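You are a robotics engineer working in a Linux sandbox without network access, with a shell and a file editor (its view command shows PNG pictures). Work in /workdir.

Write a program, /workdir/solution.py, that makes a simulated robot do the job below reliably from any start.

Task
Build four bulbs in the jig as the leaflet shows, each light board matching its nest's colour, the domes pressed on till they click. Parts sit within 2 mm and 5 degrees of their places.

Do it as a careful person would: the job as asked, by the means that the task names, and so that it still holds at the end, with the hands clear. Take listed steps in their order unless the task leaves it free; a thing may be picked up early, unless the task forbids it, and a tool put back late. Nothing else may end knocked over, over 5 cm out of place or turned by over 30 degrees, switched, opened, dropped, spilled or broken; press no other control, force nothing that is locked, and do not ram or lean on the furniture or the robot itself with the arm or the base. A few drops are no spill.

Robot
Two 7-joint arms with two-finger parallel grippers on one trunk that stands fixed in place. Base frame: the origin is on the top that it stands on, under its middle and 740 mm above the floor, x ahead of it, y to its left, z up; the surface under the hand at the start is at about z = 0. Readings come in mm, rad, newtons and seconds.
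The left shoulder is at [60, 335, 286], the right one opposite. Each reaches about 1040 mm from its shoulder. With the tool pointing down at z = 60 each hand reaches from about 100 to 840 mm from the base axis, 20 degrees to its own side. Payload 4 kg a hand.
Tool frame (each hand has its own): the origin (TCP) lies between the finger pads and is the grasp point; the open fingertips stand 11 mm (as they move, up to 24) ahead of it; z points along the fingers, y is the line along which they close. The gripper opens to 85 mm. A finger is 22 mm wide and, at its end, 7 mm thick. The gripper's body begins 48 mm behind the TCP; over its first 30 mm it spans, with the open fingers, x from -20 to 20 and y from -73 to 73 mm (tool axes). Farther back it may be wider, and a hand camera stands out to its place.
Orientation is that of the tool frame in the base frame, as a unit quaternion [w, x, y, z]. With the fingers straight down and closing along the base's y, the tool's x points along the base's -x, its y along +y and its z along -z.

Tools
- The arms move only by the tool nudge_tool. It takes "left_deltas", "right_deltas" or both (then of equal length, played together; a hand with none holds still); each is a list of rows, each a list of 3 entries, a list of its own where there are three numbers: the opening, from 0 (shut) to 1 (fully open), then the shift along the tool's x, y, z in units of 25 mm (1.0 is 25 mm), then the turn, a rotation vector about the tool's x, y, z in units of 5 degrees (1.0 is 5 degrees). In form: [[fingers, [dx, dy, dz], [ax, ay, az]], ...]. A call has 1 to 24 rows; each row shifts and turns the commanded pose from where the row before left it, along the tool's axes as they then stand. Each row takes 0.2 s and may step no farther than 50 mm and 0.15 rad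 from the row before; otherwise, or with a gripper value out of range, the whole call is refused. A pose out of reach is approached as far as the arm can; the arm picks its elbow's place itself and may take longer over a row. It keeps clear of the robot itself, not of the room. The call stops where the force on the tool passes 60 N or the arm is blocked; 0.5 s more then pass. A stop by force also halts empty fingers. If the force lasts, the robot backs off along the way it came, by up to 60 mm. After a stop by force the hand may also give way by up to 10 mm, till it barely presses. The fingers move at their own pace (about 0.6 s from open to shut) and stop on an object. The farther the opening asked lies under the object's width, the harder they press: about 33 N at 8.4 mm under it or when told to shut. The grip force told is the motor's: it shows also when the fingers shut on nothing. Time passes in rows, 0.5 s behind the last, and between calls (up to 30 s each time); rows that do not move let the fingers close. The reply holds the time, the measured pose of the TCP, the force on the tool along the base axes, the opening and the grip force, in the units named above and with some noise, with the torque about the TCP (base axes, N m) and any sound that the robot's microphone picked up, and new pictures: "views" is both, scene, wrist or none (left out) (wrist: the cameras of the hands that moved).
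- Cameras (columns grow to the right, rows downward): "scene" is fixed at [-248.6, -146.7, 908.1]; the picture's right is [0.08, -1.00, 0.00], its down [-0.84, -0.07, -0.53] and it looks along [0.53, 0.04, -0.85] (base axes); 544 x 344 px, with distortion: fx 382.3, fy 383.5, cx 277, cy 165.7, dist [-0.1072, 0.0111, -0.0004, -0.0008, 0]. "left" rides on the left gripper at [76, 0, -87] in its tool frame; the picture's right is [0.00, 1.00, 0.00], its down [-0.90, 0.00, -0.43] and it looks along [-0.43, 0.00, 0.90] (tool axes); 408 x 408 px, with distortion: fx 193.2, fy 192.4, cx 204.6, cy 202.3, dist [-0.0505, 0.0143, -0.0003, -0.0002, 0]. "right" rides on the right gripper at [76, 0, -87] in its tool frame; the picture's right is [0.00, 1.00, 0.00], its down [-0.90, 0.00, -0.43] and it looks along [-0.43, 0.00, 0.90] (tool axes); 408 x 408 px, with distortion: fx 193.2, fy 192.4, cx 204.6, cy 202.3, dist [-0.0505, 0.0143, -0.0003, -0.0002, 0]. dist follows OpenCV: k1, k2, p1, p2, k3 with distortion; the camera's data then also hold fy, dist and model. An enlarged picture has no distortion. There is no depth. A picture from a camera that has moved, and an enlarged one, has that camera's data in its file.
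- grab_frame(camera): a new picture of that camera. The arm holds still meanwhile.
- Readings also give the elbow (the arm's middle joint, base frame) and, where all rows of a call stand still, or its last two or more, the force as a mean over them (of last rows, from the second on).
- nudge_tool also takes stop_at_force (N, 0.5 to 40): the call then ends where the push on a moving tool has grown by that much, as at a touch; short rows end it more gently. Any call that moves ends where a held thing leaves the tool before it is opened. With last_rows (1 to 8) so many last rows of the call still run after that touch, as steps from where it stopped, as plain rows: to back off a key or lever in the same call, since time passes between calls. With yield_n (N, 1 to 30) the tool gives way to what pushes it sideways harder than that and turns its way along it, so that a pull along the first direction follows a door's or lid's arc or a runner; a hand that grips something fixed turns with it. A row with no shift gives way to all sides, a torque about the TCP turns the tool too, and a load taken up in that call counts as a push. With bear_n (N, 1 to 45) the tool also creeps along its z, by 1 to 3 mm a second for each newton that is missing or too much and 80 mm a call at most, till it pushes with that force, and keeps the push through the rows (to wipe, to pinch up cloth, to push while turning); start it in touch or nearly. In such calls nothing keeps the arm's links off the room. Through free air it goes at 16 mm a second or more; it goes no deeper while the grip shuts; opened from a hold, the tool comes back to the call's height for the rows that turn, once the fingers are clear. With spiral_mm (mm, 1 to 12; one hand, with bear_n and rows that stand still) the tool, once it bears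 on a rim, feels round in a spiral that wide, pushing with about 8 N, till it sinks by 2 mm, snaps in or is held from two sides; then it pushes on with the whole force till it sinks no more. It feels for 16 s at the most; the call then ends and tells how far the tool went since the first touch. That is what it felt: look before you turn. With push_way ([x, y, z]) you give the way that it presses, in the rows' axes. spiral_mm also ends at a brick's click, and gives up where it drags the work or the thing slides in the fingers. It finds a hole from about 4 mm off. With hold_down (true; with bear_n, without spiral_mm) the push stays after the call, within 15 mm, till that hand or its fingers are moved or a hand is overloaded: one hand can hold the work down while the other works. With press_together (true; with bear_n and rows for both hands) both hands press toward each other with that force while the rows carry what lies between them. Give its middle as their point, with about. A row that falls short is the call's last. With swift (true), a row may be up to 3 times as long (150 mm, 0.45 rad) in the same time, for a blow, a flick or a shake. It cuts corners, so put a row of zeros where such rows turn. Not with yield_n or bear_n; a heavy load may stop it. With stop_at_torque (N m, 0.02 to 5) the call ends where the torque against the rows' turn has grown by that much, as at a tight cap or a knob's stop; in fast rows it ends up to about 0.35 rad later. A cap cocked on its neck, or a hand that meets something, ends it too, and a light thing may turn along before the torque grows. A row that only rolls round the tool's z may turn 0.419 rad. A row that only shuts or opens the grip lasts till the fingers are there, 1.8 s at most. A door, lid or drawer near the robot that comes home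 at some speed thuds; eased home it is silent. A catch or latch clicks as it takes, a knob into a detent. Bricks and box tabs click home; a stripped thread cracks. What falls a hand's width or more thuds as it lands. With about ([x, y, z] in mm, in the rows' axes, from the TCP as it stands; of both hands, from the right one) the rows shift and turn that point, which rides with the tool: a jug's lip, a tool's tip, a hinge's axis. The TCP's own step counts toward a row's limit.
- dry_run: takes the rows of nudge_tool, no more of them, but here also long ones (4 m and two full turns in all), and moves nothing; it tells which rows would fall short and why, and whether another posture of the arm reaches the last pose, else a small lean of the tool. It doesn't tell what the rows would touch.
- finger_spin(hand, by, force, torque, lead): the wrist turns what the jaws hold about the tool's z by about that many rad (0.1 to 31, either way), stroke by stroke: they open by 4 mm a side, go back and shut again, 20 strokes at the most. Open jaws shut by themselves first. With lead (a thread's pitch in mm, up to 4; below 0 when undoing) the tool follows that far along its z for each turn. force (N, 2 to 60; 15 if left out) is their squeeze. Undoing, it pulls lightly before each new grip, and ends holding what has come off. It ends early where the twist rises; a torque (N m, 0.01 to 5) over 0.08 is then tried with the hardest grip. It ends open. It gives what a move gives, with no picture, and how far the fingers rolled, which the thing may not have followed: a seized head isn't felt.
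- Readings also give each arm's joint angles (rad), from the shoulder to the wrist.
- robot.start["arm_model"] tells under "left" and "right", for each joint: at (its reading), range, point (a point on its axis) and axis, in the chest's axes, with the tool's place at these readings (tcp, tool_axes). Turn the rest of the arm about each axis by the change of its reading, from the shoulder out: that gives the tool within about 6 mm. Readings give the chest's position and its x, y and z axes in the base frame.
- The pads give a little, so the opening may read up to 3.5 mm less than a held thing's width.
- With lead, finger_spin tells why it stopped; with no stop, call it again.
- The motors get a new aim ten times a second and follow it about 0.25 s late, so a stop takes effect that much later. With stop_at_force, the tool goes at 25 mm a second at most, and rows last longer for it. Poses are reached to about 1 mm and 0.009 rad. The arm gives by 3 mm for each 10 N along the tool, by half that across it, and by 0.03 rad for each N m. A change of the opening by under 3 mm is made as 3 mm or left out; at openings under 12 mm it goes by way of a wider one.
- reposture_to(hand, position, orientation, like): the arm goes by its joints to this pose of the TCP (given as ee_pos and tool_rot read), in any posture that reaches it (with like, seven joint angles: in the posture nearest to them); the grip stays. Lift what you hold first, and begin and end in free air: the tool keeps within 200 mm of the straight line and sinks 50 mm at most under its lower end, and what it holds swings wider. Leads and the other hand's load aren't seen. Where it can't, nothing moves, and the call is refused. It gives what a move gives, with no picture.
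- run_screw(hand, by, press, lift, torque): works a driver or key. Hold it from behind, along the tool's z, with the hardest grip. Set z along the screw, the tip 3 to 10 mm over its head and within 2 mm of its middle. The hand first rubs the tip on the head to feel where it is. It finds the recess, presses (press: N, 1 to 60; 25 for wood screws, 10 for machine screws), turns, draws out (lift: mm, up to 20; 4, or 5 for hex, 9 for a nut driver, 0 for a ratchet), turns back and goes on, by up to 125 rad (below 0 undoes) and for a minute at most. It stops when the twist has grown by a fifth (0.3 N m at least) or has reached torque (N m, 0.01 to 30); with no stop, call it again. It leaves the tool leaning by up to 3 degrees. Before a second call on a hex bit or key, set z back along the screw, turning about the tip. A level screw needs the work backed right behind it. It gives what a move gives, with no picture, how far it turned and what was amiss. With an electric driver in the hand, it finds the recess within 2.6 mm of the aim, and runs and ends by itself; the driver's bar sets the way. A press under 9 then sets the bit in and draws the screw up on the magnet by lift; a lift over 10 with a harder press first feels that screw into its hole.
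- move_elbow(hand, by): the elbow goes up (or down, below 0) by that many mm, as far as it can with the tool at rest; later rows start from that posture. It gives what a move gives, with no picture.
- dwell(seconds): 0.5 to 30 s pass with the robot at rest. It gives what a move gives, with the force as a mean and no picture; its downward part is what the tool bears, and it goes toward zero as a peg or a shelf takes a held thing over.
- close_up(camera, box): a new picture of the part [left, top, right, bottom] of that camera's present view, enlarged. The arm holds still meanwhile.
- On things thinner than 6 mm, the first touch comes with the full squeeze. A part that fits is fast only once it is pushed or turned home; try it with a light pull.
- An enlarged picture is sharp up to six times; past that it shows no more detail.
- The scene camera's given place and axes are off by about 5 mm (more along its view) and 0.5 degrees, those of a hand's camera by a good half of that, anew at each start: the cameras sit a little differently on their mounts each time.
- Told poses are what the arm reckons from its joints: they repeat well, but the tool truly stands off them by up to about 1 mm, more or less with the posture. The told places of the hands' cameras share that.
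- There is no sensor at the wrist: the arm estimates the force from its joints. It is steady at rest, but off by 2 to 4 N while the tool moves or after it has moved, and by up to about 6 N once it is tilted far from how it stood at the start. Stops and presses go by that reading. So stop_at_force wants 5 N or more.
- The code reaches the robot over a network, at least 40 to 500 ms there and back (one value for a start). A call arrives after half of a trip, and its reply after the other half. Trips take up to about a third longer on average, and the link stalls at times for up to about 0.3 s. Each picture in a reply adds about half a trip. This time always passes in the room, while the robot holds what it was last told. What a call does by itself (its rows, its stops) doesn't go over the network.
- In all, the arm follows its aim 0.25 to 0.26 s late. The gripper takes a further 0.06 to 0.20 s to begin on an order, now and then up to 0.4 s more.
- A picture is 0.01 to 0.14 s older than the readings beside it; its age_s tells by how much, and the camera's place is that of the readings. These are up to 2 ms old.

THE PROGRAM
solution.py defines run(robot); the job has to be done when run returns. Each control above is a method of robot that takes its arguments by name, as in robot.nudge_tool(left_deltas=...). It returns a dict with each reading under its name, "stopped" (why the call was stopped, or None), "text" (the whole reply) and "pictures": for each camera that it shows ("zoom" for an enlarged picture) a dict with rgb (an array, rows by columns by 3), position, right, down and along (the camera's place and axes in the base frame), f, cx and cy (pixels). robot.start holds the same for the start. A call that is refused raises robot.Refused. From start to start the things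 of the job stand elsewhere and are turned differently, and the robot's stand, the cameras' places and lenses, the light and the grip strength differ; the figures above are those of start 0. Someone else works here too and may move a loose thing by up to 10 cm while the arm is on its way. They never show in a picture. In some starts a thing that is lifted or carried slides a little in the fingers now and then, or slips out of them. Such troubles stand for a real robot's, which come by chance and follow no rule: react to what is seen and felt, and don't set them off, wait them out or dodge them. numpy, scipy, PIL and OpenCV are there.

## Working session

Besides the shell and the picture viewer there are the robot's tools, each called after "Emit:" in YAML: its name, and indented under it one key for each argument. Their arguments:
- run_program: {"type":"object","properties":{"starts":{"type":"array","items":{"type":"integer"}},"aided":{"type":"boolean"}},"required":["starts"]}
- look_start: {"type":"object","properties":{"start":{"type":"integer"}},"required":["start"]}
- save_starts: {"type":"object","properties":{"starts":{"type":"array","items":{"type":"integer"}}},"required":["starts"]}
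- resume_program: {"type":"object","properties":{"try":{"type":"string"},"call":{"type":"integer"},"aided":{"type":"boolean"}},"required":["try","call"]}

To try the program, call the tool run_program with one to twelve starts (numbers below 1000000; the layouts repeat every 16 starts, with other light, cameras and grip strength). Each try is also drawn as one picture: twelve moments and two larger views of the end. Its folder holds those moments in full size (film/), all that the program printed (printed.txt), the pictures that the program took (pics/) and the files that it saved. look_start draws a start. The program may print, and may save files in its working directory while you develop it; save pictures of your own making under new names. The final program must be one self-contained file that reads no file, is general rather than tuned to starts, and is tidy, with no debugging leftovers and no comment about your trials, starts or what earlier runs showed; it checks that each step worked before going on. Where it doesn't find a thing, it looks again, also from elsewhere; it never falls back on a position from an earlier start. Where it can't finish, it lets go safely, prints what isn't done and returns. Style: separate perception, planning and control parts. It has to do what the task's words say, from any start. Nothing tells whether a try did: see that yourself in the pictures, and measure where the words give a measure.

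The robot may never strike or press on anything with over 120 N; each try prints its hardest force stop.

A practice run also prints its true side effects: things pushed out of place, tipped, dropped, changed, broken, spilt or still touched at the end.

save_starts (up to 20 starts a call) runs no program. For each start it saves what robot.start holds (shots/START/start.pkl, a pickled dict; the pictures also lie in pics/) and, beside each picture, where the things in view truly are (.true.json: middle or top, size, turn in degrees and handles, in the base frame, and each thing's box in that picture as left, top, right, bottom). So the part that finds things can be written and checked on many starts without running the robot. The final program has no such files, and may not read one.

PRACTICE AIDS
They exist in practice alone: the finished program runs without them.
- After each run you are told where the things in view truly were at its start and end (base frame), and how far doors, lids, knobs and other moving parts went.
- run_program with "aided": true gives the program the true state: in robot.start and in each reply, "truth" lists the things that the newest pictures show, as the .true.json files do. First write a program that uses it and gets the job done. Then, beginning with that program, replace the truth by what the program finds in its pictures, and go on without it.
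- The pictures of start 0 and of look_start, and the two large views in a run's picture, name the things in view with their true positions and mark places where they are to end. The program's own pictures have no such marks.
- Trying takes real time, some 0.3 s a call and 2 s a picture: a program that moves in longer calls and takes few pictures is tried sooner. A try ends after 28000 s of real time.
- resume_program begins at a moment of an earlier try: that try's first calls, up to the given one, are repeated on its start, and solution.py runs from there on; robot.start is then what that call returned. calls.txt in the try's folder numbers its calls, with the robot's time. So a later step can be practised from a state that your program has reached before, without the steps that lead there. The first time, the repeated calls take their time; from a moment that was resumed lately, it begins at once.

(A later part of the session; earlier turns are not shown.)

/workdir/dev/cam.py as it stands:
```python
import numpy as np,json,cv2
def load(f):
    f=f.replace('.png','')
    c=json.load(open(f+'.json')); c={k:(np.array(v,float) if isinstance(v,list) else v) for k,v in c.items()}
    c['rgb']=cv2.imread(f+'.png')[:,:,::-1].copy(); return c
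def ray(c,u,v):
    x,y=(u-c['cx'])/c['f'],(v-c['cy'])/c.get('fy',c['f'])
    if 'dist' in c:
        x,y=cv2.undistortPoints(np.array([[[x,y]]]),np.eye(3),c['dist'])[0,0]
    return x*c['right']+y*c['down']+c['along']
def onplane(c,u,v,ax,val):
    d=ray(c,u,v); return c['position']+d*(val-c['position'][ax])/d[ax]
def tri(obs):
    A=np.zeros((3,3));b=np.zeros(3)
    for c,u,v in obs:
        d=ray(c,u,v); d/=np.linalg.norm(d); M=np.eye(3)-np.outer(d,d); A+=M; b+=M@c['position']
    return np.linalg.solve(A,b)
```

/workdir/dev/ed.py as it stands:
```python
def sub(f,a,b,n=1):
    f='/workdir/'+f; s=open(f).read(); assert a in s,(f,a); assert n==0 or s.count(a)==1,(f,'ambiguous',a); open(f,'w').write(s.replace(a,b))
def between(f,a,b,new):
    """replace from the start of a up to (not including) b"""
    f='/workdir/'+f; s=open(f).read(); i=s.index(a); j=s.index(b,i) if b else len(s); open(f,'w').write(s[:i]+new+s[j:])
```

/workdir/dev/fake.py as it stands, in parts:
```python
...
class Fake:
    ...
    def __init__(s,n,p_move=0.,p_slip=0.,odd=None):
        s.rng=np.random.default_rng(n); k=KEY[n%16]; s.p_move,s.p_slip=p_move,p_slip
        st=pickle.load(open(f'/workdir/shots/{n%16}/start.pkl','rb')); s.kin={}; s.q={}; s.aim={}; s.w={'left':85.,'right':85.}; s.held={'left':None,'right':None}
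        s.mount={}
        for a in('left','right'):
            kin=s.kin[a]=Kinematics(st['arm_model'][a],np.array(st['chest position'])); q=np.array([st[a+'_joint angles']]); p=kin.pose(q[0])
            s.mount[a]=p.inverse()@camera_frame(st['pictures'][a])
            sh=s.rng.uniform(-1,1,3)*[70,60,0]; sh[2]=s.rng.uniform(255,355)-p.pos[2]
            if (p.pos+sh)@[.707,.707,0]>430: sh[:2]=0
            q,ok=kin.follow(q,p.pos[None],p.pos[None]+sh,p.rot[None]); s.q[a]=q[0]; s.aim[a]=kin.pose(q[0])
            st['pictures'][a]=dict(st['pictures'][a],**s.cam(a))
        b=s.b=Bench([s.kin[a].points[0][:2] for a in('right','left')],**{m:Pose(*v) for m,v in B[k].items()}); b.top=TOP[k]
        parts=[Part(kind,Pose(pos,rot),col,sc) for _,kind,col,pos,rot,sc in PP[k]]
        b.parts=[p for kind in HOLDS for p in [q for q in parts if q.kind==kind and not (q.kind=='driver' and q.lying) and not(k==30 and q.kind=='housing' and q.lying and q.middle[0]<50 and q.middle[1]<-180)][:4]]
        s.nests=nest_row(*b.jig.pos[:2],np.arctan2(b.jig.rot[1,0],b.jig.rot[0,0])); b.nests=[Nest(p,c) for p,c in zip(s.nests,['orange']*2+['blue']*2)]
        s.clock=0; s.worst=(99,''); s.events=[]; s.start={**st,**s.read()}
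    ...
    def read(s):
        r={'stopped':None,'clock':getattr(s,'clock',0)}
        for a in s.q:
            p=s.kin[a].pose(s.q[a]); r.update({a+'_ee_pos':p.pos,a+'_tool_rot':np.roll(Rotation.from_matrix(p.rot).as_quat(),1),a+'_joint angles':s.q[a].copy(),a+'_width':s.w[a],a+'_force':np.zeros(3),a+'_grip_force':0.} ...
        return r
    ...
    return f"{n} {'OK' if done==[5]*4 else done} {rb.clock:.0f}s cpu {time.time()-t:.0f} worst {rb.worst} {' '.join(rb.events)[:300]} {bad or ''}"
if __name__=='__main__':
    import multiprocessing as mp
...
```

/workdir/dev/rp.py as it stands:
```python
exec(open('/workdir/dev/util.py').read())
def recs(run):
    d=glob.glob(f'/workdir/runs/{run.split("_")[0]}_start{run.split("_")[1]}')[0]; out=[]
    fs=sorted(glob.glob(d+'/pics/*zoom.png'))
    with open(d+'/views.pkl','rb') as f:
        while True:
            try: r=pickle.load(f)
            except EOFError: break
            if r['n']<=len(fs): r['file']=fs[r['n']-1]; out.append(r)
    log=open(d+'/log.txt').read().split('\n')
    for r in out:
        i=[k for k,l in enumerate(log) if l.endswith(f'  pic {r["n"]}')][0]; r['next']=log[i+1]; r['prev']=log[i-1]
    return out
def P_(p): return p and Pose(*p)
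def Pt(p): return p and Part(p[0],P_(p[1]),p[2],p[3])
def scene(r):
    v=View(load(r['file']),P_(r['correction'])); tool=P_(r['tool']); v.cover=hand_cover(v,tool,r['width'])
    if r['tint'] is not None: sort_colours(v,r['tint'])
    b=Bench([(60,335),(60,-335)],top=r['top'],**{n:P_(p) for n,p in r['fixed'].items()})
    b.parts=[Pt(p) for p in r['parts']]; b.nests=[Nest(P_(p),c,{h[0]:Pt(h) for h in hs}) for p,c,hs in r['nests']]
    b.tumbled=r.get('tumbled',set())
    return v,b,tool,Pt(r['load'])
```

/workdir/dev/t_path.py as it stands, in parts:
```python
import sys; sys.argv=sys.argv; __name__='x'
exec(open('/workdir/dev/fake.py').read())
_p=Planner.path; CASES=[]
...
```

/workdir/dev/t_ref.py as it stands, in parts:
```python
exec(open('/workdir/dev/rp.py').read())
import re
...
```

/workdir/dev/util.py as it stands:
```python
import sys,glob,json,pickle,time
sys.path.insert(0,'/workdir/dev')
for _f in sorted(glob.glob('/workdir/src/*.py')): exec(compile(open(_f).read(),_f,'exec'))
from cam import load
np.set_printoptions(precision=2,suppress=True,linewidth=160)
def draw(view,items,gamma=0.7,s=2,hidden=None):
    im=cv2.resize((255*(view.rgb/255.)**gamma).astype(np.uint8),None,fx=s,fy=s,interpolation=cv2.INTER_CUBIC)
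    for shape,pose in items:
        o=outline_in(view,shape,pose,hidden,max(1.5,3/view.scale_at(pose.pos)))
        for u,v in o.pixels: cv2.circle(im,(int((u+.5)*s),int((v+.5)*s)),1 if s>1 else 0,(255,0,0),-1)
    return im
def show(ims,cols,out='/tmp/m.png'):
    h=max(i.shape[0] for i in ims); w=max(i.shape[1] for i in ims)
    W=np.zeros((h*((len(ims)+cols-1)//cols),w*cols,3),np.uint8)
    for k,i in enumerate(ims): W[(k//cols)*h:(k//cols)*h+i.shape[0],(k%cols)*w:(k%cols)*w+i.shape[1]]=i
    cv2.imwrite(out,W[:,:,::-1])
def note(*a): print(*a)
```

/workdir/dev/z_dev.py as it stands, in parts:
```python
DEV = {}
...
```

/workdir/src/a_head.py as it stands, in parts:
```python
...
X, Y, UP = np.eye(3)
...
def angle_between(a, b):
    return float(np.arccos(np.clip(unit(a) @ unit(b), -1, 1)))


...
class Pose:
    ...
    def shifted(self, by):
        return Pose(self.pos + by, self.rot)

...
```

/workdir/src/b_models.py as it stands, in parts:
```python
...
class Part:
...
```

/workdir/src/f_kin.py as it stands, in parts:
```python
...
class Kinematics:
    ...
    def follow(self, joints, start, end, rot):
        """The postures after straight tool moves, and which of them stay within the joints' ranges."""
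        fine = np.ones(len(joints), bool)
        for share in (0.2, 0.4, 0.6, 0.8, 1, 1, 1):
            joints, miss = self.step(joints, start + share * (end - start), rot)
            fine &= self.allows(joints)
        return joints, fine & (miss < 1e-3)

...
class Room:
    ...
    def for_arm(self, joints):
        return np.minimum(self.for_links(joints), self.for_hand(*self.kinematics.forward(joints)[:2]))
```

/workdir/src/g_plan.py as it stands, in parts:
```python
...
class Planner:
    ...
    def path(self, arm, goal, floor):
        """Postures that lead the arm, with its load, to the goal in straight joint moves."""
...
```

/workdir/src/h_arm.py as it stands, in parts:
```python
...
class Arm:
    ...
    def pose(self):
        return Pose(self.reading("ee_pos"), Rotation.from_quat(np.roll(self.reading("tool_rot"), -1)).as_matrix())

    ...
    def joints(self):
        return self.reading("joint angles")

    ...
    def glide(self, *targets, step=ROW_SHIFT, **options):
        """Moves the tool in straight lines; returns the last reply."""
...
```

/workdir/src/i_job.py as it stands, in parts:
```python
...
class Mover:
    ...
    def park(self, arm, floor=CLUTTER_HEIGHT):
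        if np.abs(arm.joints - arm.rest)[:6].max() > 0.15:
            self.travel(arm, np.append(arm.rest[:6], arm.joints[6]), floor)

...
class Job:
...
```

Emit:
run_program:
  starts: [41,32,66,78,77,64,71,69]
  aided: true

```text
start 41: the program ran to its end; ended at 731 s after 410 calls; force stops 0; side effects: none; picture: runs/018_start41/film.png
truly, at the start (base frame, mm): bulb housing middle [81.0, 146.0, 31.0], turned 123.0 degrees; lamp driver middle [130.0, -215.0, 20.0], turned -17.0 degrees; heat sink middle [255.0, -403.0, 7.0], turned -112.0 degrees; orange light board middle [590.0, -289.0, 7.0], turned 44.0 degrees; bulb housing middle [220.0, -118.0, 31.0], turned -129.0 degrees; lamp driver middle [27.0, -134.0, 20.0], turned 176.0 degrees; heat sink middle [514.0, -164.0, 7.0], turned -48.0 degrees; orange light board middle [478.0, -580.0, 7.0], turned -149.0 degrees; bulb housing middle [345.0, 229.0, 31.0], turned 15.0 degrees; lamp driver middle [371.0, -197.0, 20.0], turned 143.0 degrees; heat sink middle [504.0, -497.0, 7.0], turned 169.0 degrees; blue light board middle [580.0, -422.0, 7.0], turned -91.0 degrees; bulb housing middle [393.0, -46.0, 18.0], turned -137.0 degrees; lamp driver middle [78.0, -56.0, 20.0], turned 21.0 degrees; heat sink middle [269.0, -283.0, 7.0], turned -132.0 degrees; blue light board middle [759.0, -324.0, 7.0], turned 177.0 degrees
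truly, at the end (base frame, mm): bulb housing middle [380.0, -115.0, 41.0], turned 108.0 degrees; lamp driver middle [493.0, -228.0, 44.0], turned -111.0 degrees; orange light board middle [324.0, -58.0, 84.0], turned 120.0 degrees; bulb housing middle [324.0, -58.0, 41.0], turned -144.0 degrees; heat sink middle [324.0, -58.0, 73.0], turned -50.0 degrees; bulb housing middle [437.0, -171.0, 41.0], turned 15.0 degrees; lamp driver middle [436.0, -171.0, 44.0], turned 147.0 degrees; blue light board middle [493.0, -228.0, 84.0], turned -46.0 degrees; bulb housing middle [493.0, -228.0, 41.0], turned 121.0 degrees; heat sink middle [437.0, -171.0, 73.0], turned -132.0 degrees; blue light board middle [437.0, -171.0, 84.0], turned 133.0 degrees; bulb dome middle [380.0, -115.0, 88.0], turned 24.0 degrees; bulb dome middle [324.0, -58.0, 88.0], turned -140.0 degrees; bulb dome middle [493.0, -228.0, 88.0], turned 159.0 degrees; bulb dome middle [437.0, -171.0, 88.0], turned -108.0 degrees
731 end [5, 5, 5, 5] [real 675 cpu 67 MB 324]
Four bulbs are built.

start 32: the program ran to its end; ended at 786 s after 408 calls; force stops 0; side effects: none; picture: runs/018_start32/film.png
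truly, at the start (base frame, mm): bulb housing middle [363.0, 27.0, 19.0], turned -38.0 degrees; lamp driver middle [145.0, -168.0, 20.0], turned -166.0 degrees; heat sink middle [207.0, -242.0, 7.0], turned 104.0 degrees; orange light board middle [543.0, -331.0, 7.0], turned 112.0 degrees; bulb housing middle [243.0, -34.0, 31.0], turned 42.0 degrees; lamp driver middle [84.0, -119.0, 20.0], turned 6.0 degrees; heat sink middle [275.0, -285.0, 7.0], turned -92.0 degrees; orange light board middle [592.0, -409.0, 7.0], turned -157.0 degrees; bulb housing middle [73.0, 154.0, 31.0], turned 31.0 degrees; lamp driver middle [209.0, -81.0, 20.0], turned 100.0 degrees; heat sink middle [387.0, -325.0, 7.0], turned -152.0 degrees; blue light board middle [304.0, -454.0, 7.0], turned -91.0 degrees; bulb housing middle [312.0, 179.0, 31.0], turned -57.0 degrees; lamp driver middle [333.0, 116.0, 20.0], turned 39.0 degrees; heat sink middle [552.0, -470.0, 7.0], turned -141.0 degrees; blue light board middle [442.0, -400.0, 7.0], turned -29.0 degrees
truly, at the end (base frame, mm): bulb housing middle [493.0, -228.0, 41.0], turned 5.0 degrees; bulb housing middle [324.0, -58.0, 41.0], turned 27.0 degrees; bulb housing middle [380.0, -115.0, 41.0], turned -70.0 degrees; lamp driver middle [436.0, -171.0, 44.0], turned 83.0 degrees; bulb housing middle [437.0, -171.0, 41.0], turned -56.0 degrees; lamp driver middle [493.0, -228.0, 44.0], turned -19.0 degrees; bulb dome middle [324.0, -58.0, 88.0], turned 154.0 degrees; bulb dome middle [493.0, -228.0, 88.0], turned -178.0 degrees; bulb dome middle [437.0, -171.0, 88.0], turned -131.0 degrees; bulb dome middle [380.0, -115.0, 88.0], turned -59.0 degrees
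786 end [5, 5, 5, 5] [real 685 cpu 74 MB 318]
Four bulbs are built.

start 66: the program ran to its end; ended at 825 s after 402 calls; force stops 0; side effects: none; picture: runs/018_start66/film.png
truly, at the start (base frame, mm): bulb housing middle [380.0, 261.0, 31.0], turned -56.0 degrees; lamp driver middle [246.0, -30.0, 20.0], turned 63.0 degrees; heat sink middle [201.0, -315.0, 7.0], turned -42.0 degrees; orange light board middle [676.0, -371.0, 7.0], turned -169.0 degrees; bulb housing middle [436.0, -88.0, 31.0], turned -114.0 degrees; lamp driver middle [73.0, -51.0, 20.0], turned 162.0 degrees; heat sink middle [245.0, -170.0, 7.0], turned -62.0 degrees; orange light board middle [394.0, -347.0, 7.0], turned -96.0 degrees; bulb housing middle [298.0, 6.0, 31.0], turned -23.0 degrees; lamp driver middle [286.0, -134.0, 20.0], turned -12.0 degrees; heat sink middle [128.0, -217.0, 7.0], turned -150.0 degrees; blue light board middle [738.0, -494.0, 7.0], turned 32.0 degrees; bulb housing middle [192.0, 263.0, 31.0], turned -101.0 degrees; lamp driver middle [497.0, -155.0, 20.0], turned 59.0 degrees; heat sink middle [295.0, -290.0, 7.0], turned -107.0 degrees; blue light board middle [651.0, -540.0, 7.0], turned -42.0 degrees
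truly, at the end (base frame, mm): bulb housing middle [493.0, -228.0, 41.0], turned -100.0 degrees; lamp driver middle [380.0, -115.0, 44.0], turned 17.0 degrees; orange light board middle [324.0, -58.0, 84.0], turned -169.0 degrees; bulb housing middle [437.0, -171.0, 41.0], turned -128.0 degrees; heat sink middle [324.0, -58.0, 73.0], turned -47.0 degrees; bulb housing middle [324.0, -58.0, 41.0], turned -38.0 degrees; lamp driver middle [437.0, -171.0, 44.0], turned -44.0 degrees; bulb housing middle [381.0, -114.0, 41.0], turned -116.0 degrees; lamp driver middle [494.0, -228.0, 44.0], turned 35.0 degrees; bulb dome middle [381.0, -114.0, 88.0], turned -118.0 degrees; bulb dome middle [493.0, -228.0, 88.0], turned 60.0 degrees; bulb dome middle [437.0, -171.0, 88.0], turned 177.0 degrees; bulb dome middle [324.0, -58.0, 88.0], turned 96.0 degrees
824 end [5, 5, 5, 5] [real 734 cpu 75 MB 321]
Four bulbs are built.

start 78: the program ran to its end; ended at 757 s after 406 calls; force stops 0; side effects: none; picture: runs/018_start78/film.png
truly, at the start (base frame, mm): bulb housing middle [397.0, -86.0, 19.0], turned -28.0 degrees; lamp driver middle [288.0, -195.0, 20.0], turned -152.0 degrees; heat sink middle [329.0, -479.0, 7.0], turned 69.0 degrees; orange light board middle [354.0, -334.0, 7.0], turned 113.0 degrees; bulb housing middle [217.0, -75.0, 31.0], turned -60.0 degrees; lamp driver middle [298.0, -43.0, 20.0], turned 6.0 degrees; heat sink middle [544.0, -366.0, 7.0], turned -88.0 degrees; orange light board middle [638.0, -320.0, 7.0], turned 57.0 degrees; bulb housing middle [288.0, 209.0, 31.0], turned 132.0 degrees; lamp driver middle [239.0, -164.0, 20.0], turned 149.0 degrees; heat sink middle [480.0, -181.0, 7.0], turned -149.0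 degrees; blue light board middle [487.0, -451.0, 7.0], turned 144.0 degrees; bulb housing middle [59.0, -156.0, 31.0], turned 118.0 degrees; lamp driver middle [106.0, 173.0, 20.0], turned -34.0 degrees; heat sink middle [279.0, -267.0, 7.0], turned 45.0 degrees; blue light board middle [548.0, -264.0, 7.0], turned 148.0 degrees
truly, at the end (base frame, mm): bulb housing middle [458.0, -263.0, 41.0], turned 58.0 degrees; lamp driver middle [458.0, -264.0, 44.0], turned -148.0 degrees; orange light board middle [344.0, -151.0, 84.0], turned 128.0 degrees; bulb housing middle [345.0, -150.0, 41.0], turned -105.0 degrees; lamp driver middle [345.0, -150.0, 44.0], turned -12.0 degrees; heat sink middle [345.0, -150.0, 73.0], turned -59.0 degrees; orange light board middle [289.0, -93.0, 84.0], turned 56.0 degrees; bulb housing middle [401.0, -207.0, 41.0], turned 41.0 degrees; lamp driver middle [288.0, -93.0, 44.0], turned 162.0 degrees; heat sink middle [288.0, -93.0, 73.0], turned -104.0 degrees; blue light board middle [458.0, -264.0, 84.0], turned -171.0 degrees; bulb housing middle [288.0, -93.0, 41.0], turned 163.0 degrees; heat sink middle [401.0, -206.0, 73.0], turned 59.0 degrees; blue light board middle [401.0, -207.0, 84.0], turned 177.0 degrees; bulb dome middle [401.0, -207.0, 88.0], turned 176.0 degrees; bulb dome middle [458.0, -263.0, 88.0], turned 124.0 degrees
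757 end [5, 5, 5, 5] [real 694 cpu 75 MB 317]
Four bulbs are built.

start 77: the program ran to its end; ended at 5 s after 2 calls; force stops 0; side effects: none; picture: runs/018_start77/film.png
truly, at the start (base frame, mm): bulb housing middle [215.0, -305.0, 31.0], turned 127.0 degrees; lamp driver middle [105.0, 109.0, 20.0], turned 23.0 degrees; heat sink middle [386.0, -45.0, 7.0], turned 66.0 degrees; orange light board middle [750.0, -295.0, 7.0], turned 55.0 degrees; bulb housing middle [264.0, 6.0, 37.0], turned -12.0 degrees; lamp driver middle [392.0, 175.0, 20.0], turned -96.0 degrees; heat sink middle [534.0, -183.0, 7.0], turned -61.0 degrees; orange light board middle [670.0, -292.0, 7.0], turned -49.0 degrees; bulb housing middle [269.0, 104.0, 37.0], turned 134.0 degrees; lamp driver middle [303.0, -184.0, 20.0], turned -141.0 degrees; heat sink middle [569.0, -323.0, 7.0], turned -7.0 degrees; blue light board middle [369.0, -219.0, 7.0], turned 66.0 degrees; bulb housing middle [147.0, -169.0, 31.0], turned -51.0 degrees; lamp driver middle [218.0, -133.0, 20.0], turned -109.0 degrees; heat sink middle [327.0, -306.0, 7.0], turned -51.0 degrees; blue light board middle [687.0, -373.0, 7.0], turned 92.0 degrees
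truly, at the end (base frame, mm): bulb housing middle [215.0, -305.0, 31.0], turned 127.0 degrees; lamp driver middle [105.0, 109.0, 20.0], turned 23.0 degrees; heat sink middle [386.0, -45.0, 7.0], turned 66.0 degrees; orange light board middle [750.0, -295.0, 7.0], turned 55.0 degrees; bulb housing middle [264.0, 6.0, 37.0], turned -12.0 degrees; lamp driver middle [392.0, 175.0, 20.0], turned -96.0 degrees; heat sink middle [534.0, -183.0, 7.0], turned -61.0 degrees; orange light board middle [670.0, -292.0, 7.0], turned -49.0 degrees; bulb housing middle [269.0, 104.0, 37.0], turned 134.0 degrees; lamp driver middle [303.0, -184.0, 20.0], turned -141.0 degrees; heat sink middle [569.0, -323.0, 7.0], turned -7.0 degrees; blue light board middle [369.0, -219.0, 7.0], turned 66.0 degrees; bulb housing middle [147.0, -169.0, 31.0], turned -51.0 degrees; lamp driver middle [218.0, -133.0, 20.0], turned -109.0 degrees; heat sink middle [327.0, -306.0, 7.0], turned -51.0 degrees; blue light board middle [687.0, -373.0, 7.0], turned 92.0 degrees
No bulb is built: the jig and the leaflet can't be found.

start 64: the program ran to its end; ended at 842 s after 435 calls; force stops 0; side effects: none; picture: runs/018_start64/film.png
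truly, at the start (base frame, mm): bulb housing middle [363.0, 26.0, 19.0], turned -38.0 degrees; lamp driver middle [145.0, -168.0, 20.0], turned -166.0 degrees; heat sink middle [207.0, -242.0, 7.0], turned 104.0 degrees; orange light board middle [543.0, -331.0, 7.0], turned 112.0 degrees; bulb housing middle [243.0, -34.0, 31.0], turned 42.0 degrees; lamp driver middle [84.0, -119.0, 20.0], turned 6.0 degrees; heat sink middle [275.0, -285.0, 7.0], turned -92.0 degrees; orange light board middle [591.0, -409.0, 7.0], turned -157.0 degrees; bulb housing middle [73.0, 154.0, 31.0], turned 31.0 degrees; lamp driver middle [209.0, -81.0, 20.0], turned 100.0 degrees; heat sink middle [386.0, -325.0, 7.0], turned -152.0 degrees; blue light board middle [304.0, -454.0, 7.0], turned -91.0 degrees; bulb housing middle [312.0, 179.0, 31.0], turned -57.0 degrees; lamp driver middle [333.0, 116.0, 20.0], turned 39.0 degrees; heat sink middle [552.0, -470.0, 7.0], turned -141.0 degrees; blue light board middle [442.0, -400.0, 7.0], turned -29.0 degrees
truly, at the end (base frame, mm): bulb housing middle [493.0, -228.0, 41.0], turned 179.0 degrees; lamp driver middle [325.0, -58.0, 44.0], turned -148.0 degrees; heat sink middle [381.0, -115.0, 73.0], turned 133.0 degrees; orange light board middle [380.0, -114.0, 84.0], turned 112.0 degrees; bulb housing middle [324.0, -58.0, 41.0], turned 27.0 degrees; heat sink middle [324.0, -58.0, 73.0], turned -98.0 degrees; orange light board middle [325.0, -58.0, 84.0], turned -52.0 degrees; bulb housing middle [380.0, -115.0, 41.0], turned 16.0 degrees; lamp driver middle [494.0, -228.0, 44.0], turned 42.0 degrees; heat sink middle [437.0, -171.0, 73.0], turned -122.0 degrees; bulb housing middle [437.0, -171.0, 41.0], turned -73.0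 degrees; lamp driver middle [437.0, -171.0, 44.0], turned -9.0 degrees; heat sink middle [494.0, -228.0, 73.0], turned -97.0 degrees; blue light board middle [494.0, -229.0, 84.0], turned -29.0 degrees; bulb dome middle [324.0, -58.0, 88.0], turned 156.0 degrees; bulb dome middle [493.0, -228.0, 88.0], turned 178.0 degrees
445 SETBACK the sink isn't in the left hand: the fingers are at 31.5 mm [real 443]
842 end [5, 5, 5, 5] [real 764 cpu 89 MB 342]
Four bulbs are built.

start 71: the program ran to its end; ended at 742 s after 402 calls; force stops 0; side effects: none; picture: runs/018_start71/film.png
truly, at the start (base frame, mm): bulb housing middle [359.0, 204.0, 31.0], turned 101.0 degrees; heat sink middle [136.0, -19.0, 7.0], turned -21.0 degrees; orange light board middle [735.0, -210.0, 7.0], turned -39.0 degrees; bulb housing middle [274.0, 12.0, 31.0], turned 104.0 degrees; lamp driver middle [167.0, -179.0, 20.0], turned -54.0 degrees; heat sink middle [613.0, -310.0, 7.0], turned -86.0 degrees; orange light board middle [531.0, -409.0, 7.0], turned -119.0 degrees; bulb housing middle [357.0, -26.0, 31.0], turned 72.0 degrees; lamp driver middle [209.0, -193.0, 20.0], turned 124.0 degrees; heat sink middle [247.0, -308.0, 7.0], turned 78.0 degrees; blue light board middle [719.0, -422.0, 7.0], turned -169.0 degrees; bulb housing middle [260.0, -127.0, 31.0], turned 17.0 degrees; lamp driver middle [89.0, 179.0, 20.0], turned -169.0 degrees; heat sink middle [560.0, -201.0, 7.0], turned -106.0 degrees; blue light board middle [615.0, -395.0, 7.0], turned 49.0 degrees; bulb dome middle [356.0, -274.0, 22.0], turned -176.0 degrees
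truly, at the end (base frame, mm): bulb housing middle [493.0, -228.0, 41.0], turned 87.0 degrees; bulb housing middle [324.0, -58.0, 41.0], turned 90.0 degrees; heat sink middle [494.0, -228.0, 73.0], turned -56.0 degrees; bulb housing middle [380.0, -114.0, 41.0], turned 58.0 degrees; blue light board middle [437.0, -172.0, 84.0], turned -79.0 degrees; bulb housing middle [437.0, -171.0, 41.0], turned 2.0 degrees; heat sink middle [380.0, -114.0, 73.0], turned -76.0 degrees; blue light board middle [493.0, -229.0, 84.0], turned 49.0 degrees; bulb dome middle [324.0, -58.0, 88.0], turned -159.0 degrees; bulb dome middle [380.0, -114.0, 88.0], turned -55.0 degrees; bulb dome middle [493.0, -228.0, 88.0], turned -61.0 degrees; bulb dome middle [437.0, -171.0, 88.0], turned -124.0 degrees
742 end [5, 5, 5, 5] [real 640 cpu 59 MB 345]
Four bulbs are built.

start 69: the program ran to its end; ended at 792 s after 420 calls; force stops 0; side effects: none; picture: runs/018_start69/film.png
truly, at the start (base frame, mm): bulb housing middle [147.0, 89.0, 37.0], turned -43.0 degrees; lamp driver middle [208.0, -125.0, 20.0], turned -53.0 degrees; heat sink middle [317.0, -236.0, 7.0], turned -174.0 degrees; orange light board middle [535.0, -314.0, 7.0], turned -42.0 degrees; bulb housing middle [387.0, -36.0, 31.0], turned -83.0 degrees; lamp driver middle [388.0, -221.0, 20.0], turned -74.0 degrees; heat sink middle [157.0, -64.0, 7.0], turned -6.0 degrees; orange light board middle [581.0, -234.0, 7.0], turned -139.0 degrees; bulb housing middle [278.0, 154.0, 31.0], turned -55.0 degrees; heat sink middle [208.0, -224.0, 7.0], turned -11.0 degrees; blue light board middle [726.0, -217.0, 7.0], turned 148.0 degrees; bulb housing middle [317.0, 51.0, 31.0], turned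 135.0 degrees; lamp driver middle [54.0, 54.0, 20.0], turned -146.0 degrees; heat sink middle [493.0, -430.0, 7.0], turned 109.0 degrees; blue light board middle [217.0, -343.0, 7.0], turned 109.0 degrees; bulb dome middle [458.0, -108.0, 22.0], turned 96.0 degrees
truly, at the end (base frame, mm): bulb housing middle [324.0, -58.0, 41.0], turned -104.0 degrees; lamp driver middle [380.0, -115.0, 44.0], turned -88.0 degrees; bulb housing middle [437.0, -171.0, 41.0], turned -112.0 degrees; orange light board middle [324.0, -58.0, 84.0], turned -123.0 degrees; bulb housing middle [380.0, -115.0, 41.0], turned -71.0 degrees; bulb housing middle [494.0, -228.0, 41.0], turned 60.0 degrees; bulb dome middle [437.0, -171.0, 88.0], turned 96.0 degrees; bulb dome middle [494.0, -228.0, 88.0], turned 79.0 degrees; bulb dome middle [380.0, -115.0, 88.0], turned 25.0 degrees; bulb dome middle [324.0, -58.0, 88.0], turned -10.0 degrees
110 SETBACK the housing isn't where it was [real 117]
792 end [5, 5, 5, 5] [real 672 cpu 69 MB 347]
Four bulbs are built.
```

```bash
cd /workdir && ls runs/018_start77 runs/018_start77/pics; cat runs/018_start77/log.txt runs/018_start77/calls.txt; OMP_NUM_THREADS=1 python3 dev/stats.py 018 2>&1 | tail -50
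```

```text
runs/018_start77:
calls.txt
film
film.png
pics
printed.txt
solution.py

runs/018_start77/pics:
000_left.json
000_left.png
000_right.json
000_right.png
000_scene.json
000_scene.png
1 1.0 s nudge_tool
2 4.6 s nudge_tool
018_start32 27 housing 271   placed [-1.5  1.2  0. ] tilt [0. 0.] sup 0.63; [-1.1  0.7  0.5] tilt [-0.  -0.2] sup 0.73;
018_start32 38 driver 386   seat [ 1.4 -1.1  0. ] sup 0.58 n 292
018_start32 41 sink 411   seat [ 1.4 -1.3  0. ] sup 0.47 n 180
018_start32 65 dome 638   seat [ 1.1 -1.3  0. ] sup 0.55 n 73
018_start41 22 housing 187   held [ 3.4  2.5 -3.7] tilt 0.0 sup 0.24; [ 3.1  2.4 -2.5] tilt 0.7 sup 0.54;
018_start41 22 housing 190   down touched True end [ 0.4  3.3 12.7] F [-0.3  0.9 -3.2]
018_start41 23 housing 192   held [-0.1 -0.2  0.1] tilt 0.0 sup 0.38; [ 0.1 -0.3 -0.4] tilt 1.5 sup 0.62;
018_start41 30 driver 266   placed [-1.1  3.9  0. ] tilt [0. 0.] sup 0.42; [-1.4  3.5  0.5] tilt [0.6 1.5] sup 0.47;
018_start41 38 driver 354   seat [-0.9  1.6  0. ] sup 0.67 n 390
018_start41 41 sink 382   held [ 1.1 -0.2 -0. ] tilt 0.0 sup 0.73; [ 1.  -0.2  0. ] tilt -0.8 sup 0.83;
018_start41 47 sink 445   held [-3.2  0.6  0.7] tilt 0.0 sup 0.44; [-3.6  0.4  1.4] tilt -0.2 sup 0.46;
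018_start41 48 sink 450   placed [ 4.7 -2.2  0. ] tilt [0. 0.] sup 0.33; [ 5.4 -2.3  0.7] tilt [0.4 2.9] sup 0.37;
018_start41 53 board 495   held [ 0.6 -1.   0. ] tilt 0.0 sup 0.52; [-0.8 -0.6  2.1] tilt -1.6 sup 0.68;
018_start41 56 board 517   held [ 1.5 -0.5  0. ] tilt 0.0 sup 0.57; [-0.6 -0.3  2.9] tilt -0.3 sup 0.59;
018_start41 59 board 540   held [ 0.9 -0.8 -0. ] tilt 0.0 sup 0.47; [-0.8 -0.6  2.5] tilt -1.3 sup 0.65;
018_start64 26 housing 270   held [ 0.6  1.  -0.5] tilt 0.0 sup 0.45; [ 1.   0.9 -0.8] tilt 0.8 sup 0.54;
018_start64 32 driver 332   held [-0.3 -0.4 -0. ] tilt 0.0 sup 0.33; [-0.3 -0.3 -0.5] tilt -0.6 sup 0.35;
018_start64 73 dome 731   held [-0.7  1.7  0. ] tilt 0.0 sup 0.66; [-0.4  1.9 -1. ] tilt -1.2 sup 0.62;
018_start64 80 dome 817   held [0.  0.4 0. ] tilt 0.0 sup 0.38; [-0.9  0.4  2.9] tilt 0.4 sup 0.71;
018_start66 52 board 542   held [ 2.5 -0.6  0. ] tilt 0.0 sup 0.41; [-1.  -0.2  5.1] tilt -1.1 sup 0.67;
018_start66 52 board 545   down touched True end [ 0.8 -0.5  3.5] F [-0.1  0.1 -0.9]
018_start66 62 board 631   held [0.9 0.2 0. ] tilt 0.0 sup 0.35; [-1.6  0.1  3. ] tilt -1.3 sup 0.57;
018_start69 18 housing 160   held [1.5 0.2 0. ] tilt 0.0 sup 0.37; [1.7 0.3 0.3] tilt 0.7 sup 0.41;
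018_start69 30 driver 283   held [-2.4 -0.3  0.5] tilt 0.0 sup 0.36; [-1.6 -0.2  2.3] tilt 3.5 sup 0.55;
018_start69 31 driver 289   placed [-1.5 -2.2  0. ] tilt [0. 0.] sup 0.22; [-1.8 -1.8 -1.7] tilt [-1.5 -0.5] sup 0.32;
018_start69 36 driver 341   held [-2.2  0.3  1. ] tilt 0.0 sup 0.31; [-2.9  0.3  1.7] tilt -2.5 sup 0.42;
Traceback (most recent call last):
  File "/workdir/dev/stats.py", line 6, in <module>
    for l in open(d+'/log.txt'):
             ~~~~^^^^^^^^^^^^^^
FileNotFoundError: [Errno 2] No such file or directory: '/workdir/runs/018_start77/log.txt'cat: runs/018_start77/log.txt: No such file or directory
```

Emit:
save_starts:
  starts: [77,80,81,82,83,84,85,86,87,88,89,90,91,92,93,94,95,96,97,98]

```text
shots/77: start.pkl, pics/000_scene.true.json, pics/000_right.true.json, pics/000_left.true.json
shots/80: start.pkl, pics/000_scene.true.json, pics/000_right.true.json, pics/000_left.true.json
shots/81: start.pkl, pics/000_scene.true.json, pics/000_right.true.json, pics/000_left.true.json
shots/82: start.pkl, pics/000_scene.true.json, pics/000_right.true.json, pics/000_left.true.json
shots/83: start.pkl, pics/000_scene.true.json, pics/000_right.true.json, pics/000_left.true.json
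shots/84: start.pkl, pics/000_scene.true.json, pics/000_right.true.json, pics/000_left.true.json
shots/85: start.pkl, pics/000_scene.true.json, pics/000_right.true.json, pics/000_left.true.json
shots/86: start.pkl, pics/000_scene.true.json, pics/000_right.true.json, pics/000_left.true.json
shots/87: start.pkl, pics/000_scene.true.json, pics/000_right.true.json, pics/000_left.true.json
shots/88: start.pkl, pics/000_scene.true.json, pics/000_right.true.json, pics/000_left.true.json
shots/89: start.pkl, pics/000_scene.true.json, pics/000_right.true.json, pics/000_left.true.json
shots/90: start.pkl, pics/000_scene.true.json, pics/000_right.true.json, pics/000_left.true.json
shots/91: start.pkl, pics/000_scene.true.json, pics/000_right.true.json, pics/000_left.true.json
shots/92: start.pkl, pics/000_scene.true.json, pics/000_right.true.json, pics/000_left.true.json
shots/93: start.pkl, pics/000_scene.true.json, pics/000_right.true.json, pics/000_left.true.json
shots/94: start.pkl, pics/000_scene.true.json, pics/000_right.true.json, pics/000_left.true.json
shots/95: start.pkl, pics/000_scene.true.json, pics/000_right.true.json, pics/000_left.true.json
shots/96: start.pkl, pics/000_scene.true.json, pics/000_right.true.json, pics/000_left.true.json
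shots/97: start.pkl, pics/000_scene.true.json, pics/000_right.true.json, pics/000_left.true.json
shots/98: start.pkl, pics/000_scene.true.json, pics/000_right.true.json, pics/000_left.true.json
```

```bash
cd /workdir && cat > dev/t_start.py <<'EOF'
exec(open('/workdir/dev/util.py').read())
for n in [77]+list(range(80,99))+list(range(16)):
    st=pickle.load(open(f'/workdir/shots/{n}/start.pkl','rb'))
    print(n,*[f"{a[0]} {np.array(st[a+'_ee_pos']).round()} {np.array(st[a+'_joint angles'])} el {np.array(st[a+'_elbow']).round()}" for a in('left','right')])
EOF
OMP_NUM_THREADS=1 python3 dev/t_start.py
```

```text
77 l [536. -84. 293.] [ 0.73  0.86  0.08  0.56 -0.06  1.71  2.45] el [301. 119. 559.] r [ 437. -613.  257.] [-0.46  0.43  0.29  1.49 -0.12  1.25 -2.38] el [ 216. -413.  668.]
80 l [440. 135. 301.] [ 0.02  0.36 -0.65  1.51  0.22  1.34  2.46] el [206. 334. 680.] r [ 504. -205.  278.] [-0.29  0.55 -0.93  1.45  0.44  1.37  2.48] el [ 264. -399.  648.]
81 l [544.  -2. 321.] [ 0.54  0.72 -0.16  0.78  0.1   1.65  2.49] el [299. 193. 604.] r [ 518. -400.  283.] [ 0.52  0.56  1.14  1.47 -0.51  1.43 -2.52] el [ 262. -224.  639.]
82 l [430. 164. 265.] [-0.11  0.36 -0.72  1.66  0.25  1.22  2.48] el [201. 352. 682.] r [ 437. -144.  322.] [-0.02  0.34 -0.68  1.48  0.21  1.4   2.48] el [ 196. -340.  684.]
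83 l [376. -10. 275.] [ 0.68  0.41 -0.21  1.46  0.09  1.29  2.25] el [193. 230. 672.] r [ 433. -485.  340.] [ 0.25  0.27  0.86  1.52 -0.21  1.44 -2.52] el [ 175. -309.  690.]
84 l [539.  71. 343.] [ 0.32  0.61 -0.39  0.93  0.22  1.63  2.51] el [289. 260. 632.] r [ 371. -271.  336.] [ 2.06 -0.54  1.27  1.77  0.51  1.55  2.29] el [ 168. -511.  650.]
85 l [408. 211. 330.] [-0.64  0.5  -1.48  1.6   0.5   1.5   2.27] el [211. 455. 658.] r [ 480. -255.  343.] [-0.56  0.53 -1.23  1.39  0.49  1.56  2.5 ] el [ 230. -447.  653.]
86 l [592.  59. 247.] [ 0.33  0.77 -0.34  0.95  0.24  1.46  2.54] el [338. 242. 590.] r [ 442. -445.  348.] [ 0.53  0.32  1.15  1.51 -0.29  1.49 -2.52] el [ 183. -268.  684.]
87 l [456.  59. 257.] [ 0.35  0.48 -0.39  1.43  0.18  1.26  2.39] el [242. 270. 660.] r [ 482. -251.  289.] [-0.54  0.56 -1.19  1.52  0.52  1.41  2.46] el [ 243. -450.  645.]
88 l [364.  95. 350.] [ 0.4   0.19 -0.31  1.52  0.06  1.44  2.43] el [133. 305. 699.] r [ 458. -292.  282.] [-0.76  0.71 -1.53  1.63  0.71  1.5   2.33] el [ 246. -525.  609.]
89 l [428. 169. 297.] [-0.    0.28 -0.54  1.6   0.15  1.3   2.58] el [175. 336. 691.] r [ 479. -258.  342.] [-0.56  0.53 -1.24  1.4   0.5   1.56  2.5 ] el [ 229. -449.  652.]
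90 l [543.  27. 293.] [ 0.46  0.67 -0.21  0.97  0.13  1.52  2.5 ] el [294. 219. 617.] r [ 456. -297.  311.] [-0.78  0.61 -1.48  1.57  0.61  1.52  2.43] el [ 221. -505.  633.]
91 l [372.  57. 298.] [ 0.55  0.28 -0.22  1.57  0.06  1.3   2.36] el [161. 274. 691.] r [ 456. -295.  299.] [-0.78  0.66 -1.5   1.59  0.65  1.51  2.39] el [ 232. -514.  623.]
92 l [542.  34. 320.] [ 0.42  0.66 -0.31  0.9   0.19  1.6   2.48] el [298. 231. 619.] r [ 475. -352.  287.] [ 0.82  0.54  1.39  1.62 -0.54  1.43 -2.52] el [ 220. -175.  643.]
93 l [544. -12. 298.] [ 0.57  0.73 -0.12  0.83  0.08  1.59  2.49] el [298. 184. 601.] r [ 441. -446.  330.] [ 0.54  0.33  1.16  1.57 -0.3   1.44 -2.5 ] el [ 186. -266.  682.]
94 l [543. -16. 331.] [ 0.58  0.74 -0.13  0.69  0.09  1.71  2.48] el [301. 180. 596.] r [ 438. -537.  258.] [-0.07  0.36  0.6   1.63 -0.22  1.22 -2.42] el [ 212. -348.  678.]
95 l [446. 111. 325.] [ 0.19  0.36 -0.47  1.4   0.16  1.42  2.48] el [205. 308. 680.] r [ 437. -324.  251.] [-0.89  0.65 -1.47  1.77  0.67  1.35  2.42] el [ 209. -532.  624.]
96 l [446. 111. 280.] [ 0.11  0.41 -0.6   1.51  0.24  1.3   2.41] el [225. 319. 673.] r [ 427. -171.  324.] [-0.26  0.35 -0.93  1.53  0.28  1.41  2.46] el [ 191. -373.  684.]
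97 l [457.  56. 258.] [ 0.38  0.48 -0.35  1.42  0.17  1.27  2.4 ] el [241. 265. 660.] r [ 442. -445.  347.] [ 0.53  0.31  1.14  1.52 -0.28  1.49 -2.52] el [ 182. -270.  684.]
98 l [407. 214. 279.] [-0.18  0.22 -0.61  1.75  0.13  1.22  2.68] el [147. 352. 697.] r [ 429. -162.  278.] [-0.17  0.37 -0.82  1.62  0.28  1.27  2.44] el [ 204. -362.  680.]
0 l [434. 152. 277.] [-0.05  0.36 -0.68  1.61  0.23  1.26  2.47] el [203. 344. 681.] r [ 462. -287.  293.] [-0.74  0.67 -1.49  1.59  0.67  1.5   2.36] el [ 242. -511.  620.]
1 l [456.  60. 282.] [ 0.38  0.45 -0.35  1.38  0.15  1.33  2.42] el [232. 268. 665.] r [ 496. -399.  338.] [ 0.6   0.5   1.26  1.41 -0.47  1.56 -2.52] el [ 236. -221.  652.]
2 l [434. 152. 296.] [-0.    0.33 -0.61  1.56  0.19  1.31  2.51] el [193. 337. 685.] r [ 416. -197.  322.] [-0.4   0.31 -1.01  1.59  0.27  1.39  2.5 ] el [ 171. -386.  688.]
3 l [543.  20. 352.] [ 0.52  0.68 -0.14  0.74  0.09  1.72  2.53] el [293. 204. 613.] r [ 464. -422.  272.] [ 0.55  0.43  1.13  1.66 -0.41  1.31 -2.49] el [ 219. -242.  665.]
4 l [444. 122. 257.] [ 0.08  0.41 -0.59  1.58  0.24  1.22  2.42] el [226. 323. 673.] r [ 506. -288.  270.] [-0.55  0.58 -1.07  1.51  0.51  1.36  2.59] el [ 246. -455.  642.]
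5 l [429. 166. 350.] [-0.09  0.28 -0.68  1.45  0.18  1.47  2.55] el [173. 347. 691.] r [ 409. -211.  348.] [-0.53  0.3  -1.13  1.55  0.27  1.46  2.52] el [ 157. -397.  690.]
6 l [456.  61. 274.] [ 0.37  0.46 -0.34  1.41  0.15  1.3   2.42] el [233. 268. 665.] r [ 350. -298.  352.] [ 1.91 -0.55  1.13  1.78  0.5   1.61  2.32] el [ 140. -531.  647.]
7 l [456.  59. 265.] [ 0.33  0.48 -0.43  1.42  0.2   1.29  2.37] el [243. 274. 661.] r [ 433. -328.  315.] [-0.94  0.63 -1.59  1.63  0.63  1.54  2.45] el [ 194. -532.  630.]
8 l [429. 165. 277.] [-0.08  0.33 -0.67  1.64  0.21  1.25  2.51] el [192. 347. 685.] r [ 474. -266.  267.] [-0.64  0.67 -1.37  1.6   0.66  1.42  2.35] el [ 259. -491.  620.]
9 l [422. 181. 301.] [-0.15  0.29 -0.71  1.61  0.19  1.31  2.56] el [173. 354. 691.] r [ 426. -173.  300.] [-0.18  0.33 -0.8   1.6   0.24  1.32  2.5 ] el [ 186. -361.  686.]
10 l [368.  80. 329.] [ 0.42  0.23 -0.33  1.54  0.07  1.38  2.39] el [147. 297. 696.] r [ 534. -428.  269.] [ 0.43  0.62  1.12  1.43 -0.56  1.44 -2.45] el [ 290. -235.  625.]
11 l [454.  71. 284.] [ 0.28  0.45 -0.46  1.4   0.2   1.33  2.39] el [235. 285. 666.] r [ 408. -212.  342.] [-0.5   0.28 -1.07  1.57  0.25  1.44  2.55] el [ 152. -390.  692.]
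12 l [536.  85. 302.] [ 0.21  0.62 -0.54  1.1   0.3   1.5   2.46] el [296. 286. 631.] r [ 496. -353.  276.] [ 0.69  0.5   1.16  1.58 -0.47  1.37 -2.62] el [ 227. -205.  651.]
13 l [372. -56. 334.] [ 0.94  0.45  0.08  1.19 -0.04  1.5   2.28] el [172. 186. 665.] r [ 421. -575.  282.] [-0.3   0.34  0.41  1.55 -0.14  1.28 -2.41] el [ 193. -378.  682.]
14 l [543. -24. 286.] [ 0.59  0.74 -0.11  0.83  0.07  1.57  2.48] el [300. 176. 595.] r [ 426. -562.  273.] [-0.2   0.34  0.51  1.59 -0.17  1.26 -2.4 ] el [ 200. -365.  681.]
15 l [366.  87. 345.] [ 0.4   0.21 -0.34  1.51  0.07  1.43  2.4 ] el [141. 302. 698.] r [ 374. -268.  355.] [ 2.08 -0.53  1.26  1.71  0.5   1.6   2.3 ] el [ 169. -506.  652.]
```

View /workdir/runs/018_start77/pics/000_scene.png

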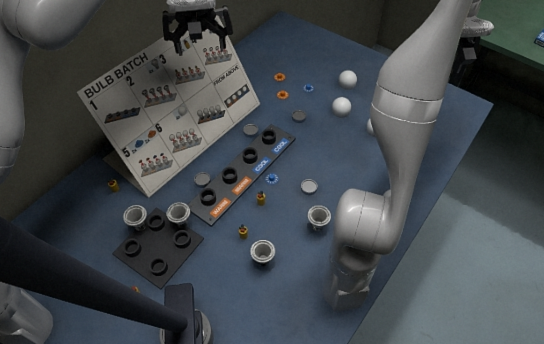

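```bash
cd /workdir && python3 - <<'EOF'
exec(open('dev/ed.py').read())
sub('dev/fake.py',"st=pickle.load(open(f'/workdir/shots/{n%16}/start.pkl','rb'));","real=os.path.exists(f'/workdir/shots/{n}/start.pkl'); st=pickle.load(open(f'/workdir/shots/{n if real else n%16}/start.pkl','rb'));")
sub('dev/fake.py',"            q,ok=kin.follow(q,p.pos[None]","            if real: sh*=0\n            q,ok=kin.follow(q,p.pos[None]")
EOF
cat > /tmp/t.py <<'EOF'
__name__='x'
exec(open('/workdir/dev/fake.py').read())
rb=DEV['rb']=Fake(77)
job=Job(rb)
for a in job.arms: a.glide(a.aim.shifted(60*UP)); print(a.joints,a.pose.pos,a.rest)
right,left=job.arms
try: job.mover.park(left,270); print('parked')
except Setback as e: print(e)
room=job.planner.room(left,85,parked=False,floor=270)
print(room.for_arm(np.array([left.joints,np.append(left.rest[:6],left.joints[6])])))
print(left.kinematics.pose(left.rest).pos)
EOF
OMP_NUM_THREADS=1 python3 /tmp/t.py
```

```text
[-0.46  0.39  0.3   1.34 -0.11  1.42 -2.4 ] [ 436.43 -613.09  317.58] [-0.64  0.    0.    0.7   0.    1.85  0.  ]
[ 0.71  1.03  0.08  0.01 -0.08  2.1   2.43] [535.97 -84.58 353.37] [0.72 0.   0.   0.7  0.   1.85 0.  ]
no clear path for the left arm
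[1.18 2.52]
[342.08  82.42 690.21]
```

```bash
cd /workdir && cat > dev/t_held.py <<'EOF'
exec(open('/workdir/dev/rp.py').read())
name=lambda t:t['name'].split()[-1]
def held_recs(runs):
    for run in runs:
        for r in recs(run):
            if ' held ' in r['next'] and r.get('truth'):
                tool=P_(r['tool']); L=Pt(r['load']); h=Part(L.kind,tool@L.pose,L.colour)
                T=[t for t in r['truth'] if name(t)==h.kind and np.linalg.norm(np.array(t['centre'])-h.middle)<25]
                yield run,r,tool,h,(T[0] if T else None)
if __name__=='__main__':
    runs=[d.split('/')[-1].replace('start','') for d in sorted(glob.glob(f'/workdir/runs/{sys.argv[1]}_*')) if glob.glob(d+'/views.pkl')]
    first=True
    for run,r,tool,h,t in held_recs(runs):
        if t is None: print(run,r['n'],h.kind,'no truth'); continue
        if first: print(t); first=False
        d=tool.rot.T@(np.array(t['centre'])-h.middle)
        if np.linalg.norm(d)>2.0 or t['tilt']>2: print(run,r['n'],r['side'][0],h.kind,f"lean {np.degrees(angle_between(tool.axis,-UP)):.0f}",d.round(1),'tilt',t['tilt'],f"w {r['width']:.1f}",r['next'][9:])
EOF
OMP_NUM_THREADS=1 python3 dev/t_held.py 018
```

```text
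{'name': 'bulb housing', 'centre': [324.0, -58.0, 77.0], 'size': [52.0, 52.0, 62.0], 'yaw': 27.0, 'tilt': 0, 'foot_top_z': [46.0, 108.0]}
018_32 65 dome no truth
018_32 68 dome no truth
018_32 71 dome no truth
018_32 74 dome no truth
018_41 23 r housing lean 49 [-2.5 -1.8  2.6] tilt 2 w 50.0 d [-0.1 -0.2  0.1] tilt 0.0 sup 0.38; [ 0.1 -0.3 -0.4] tilt 1.5 sup 0.62;
018_41 32 l driver lean 12 [ 2.1 -0.3 -1.7] tilt 0 w 19.6 d [-0.7 -0.9  0.2] tilt 0.0 sup 0.43; [-0.2 -0.9  1.7] tilt 2.7 sup 0.60;
018_41 47 r sink lean 12 [-1.   0.3 -4.3] tilt 0 w 39.2 d [-3.2  0.6  0.7] tilt 0.0 sup 0.44; [-3.6  0.4  1.4] tilt -0.2 sup 0.46;
018_41 65 dome no truth
018_41 68 dome no truth
018_41 71 dome no truth
018_41 74 dome no truth
018_64 70 dome no truth
018_64 73 dome no truth
018_64 76 dome no truth
018_64 79 dome no truth
018_64 80 dome no truth
018_66 52 r board lean 0 [0.1 0.6 2.4] tilt 0 w 13.7 d [ 2.5 -0.6  0. ] tilt 0.0 sup 0.41; [-1.  -0.2  5.1] tilt -1.1 sup 0.67;
018_66 53 r board lean 0 [-1.8  1.1  2.4] tilt 4 w 13.7 d [-1.4  0.9 -0. ] tilt 0.0 sup 0.46; [-4.1  0.8  4.5] tilt -5.4 sup 0.58;
018_66 65 dome no truth
018_66 68 dome no truth
018_66 71 dome no truth
018_66 74 dome no truth
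018_69 66 dome no truth
018_69 69 r dome lean 0 [2.1 0.3 0.1] tilt 1 w 52.9 d [-0.6 -0.2  0. ] tilt 0.0 sup 0.55; [-2.1 -0.1  3.2] tilt -5.0 sup 0.85;
018_69 72 dome no truth
018_69 75 dome no truth
018_71 19 r housing lean 0 [-1.4 -0.1 -1. ] tilt 3 w 50.5 d [-0.2  0.4  0. ] tilt 0.0 sup 0.43; [-1.9  0.4 -0.2] tilt -1.5 sup 0.48;
018_71 64 dome no truth
018_71 67 dome no truth
018_71 68 dome no truth
018_71 71 dome no truth
018_78 38 r driver lean 0 [ 2.5 -0.  -0.5] tilt 0 w 19.6 d [ 0.6  0.7 -0. ] tilt 0.0 sup 0.60; [0.2 0.7 0.7] tilt -0.7 sup 0.68;
018_78 65 dome no truth
018_78 68 dome no truth
018_78 71 dome no truth
018_78 74 dome no truth
```

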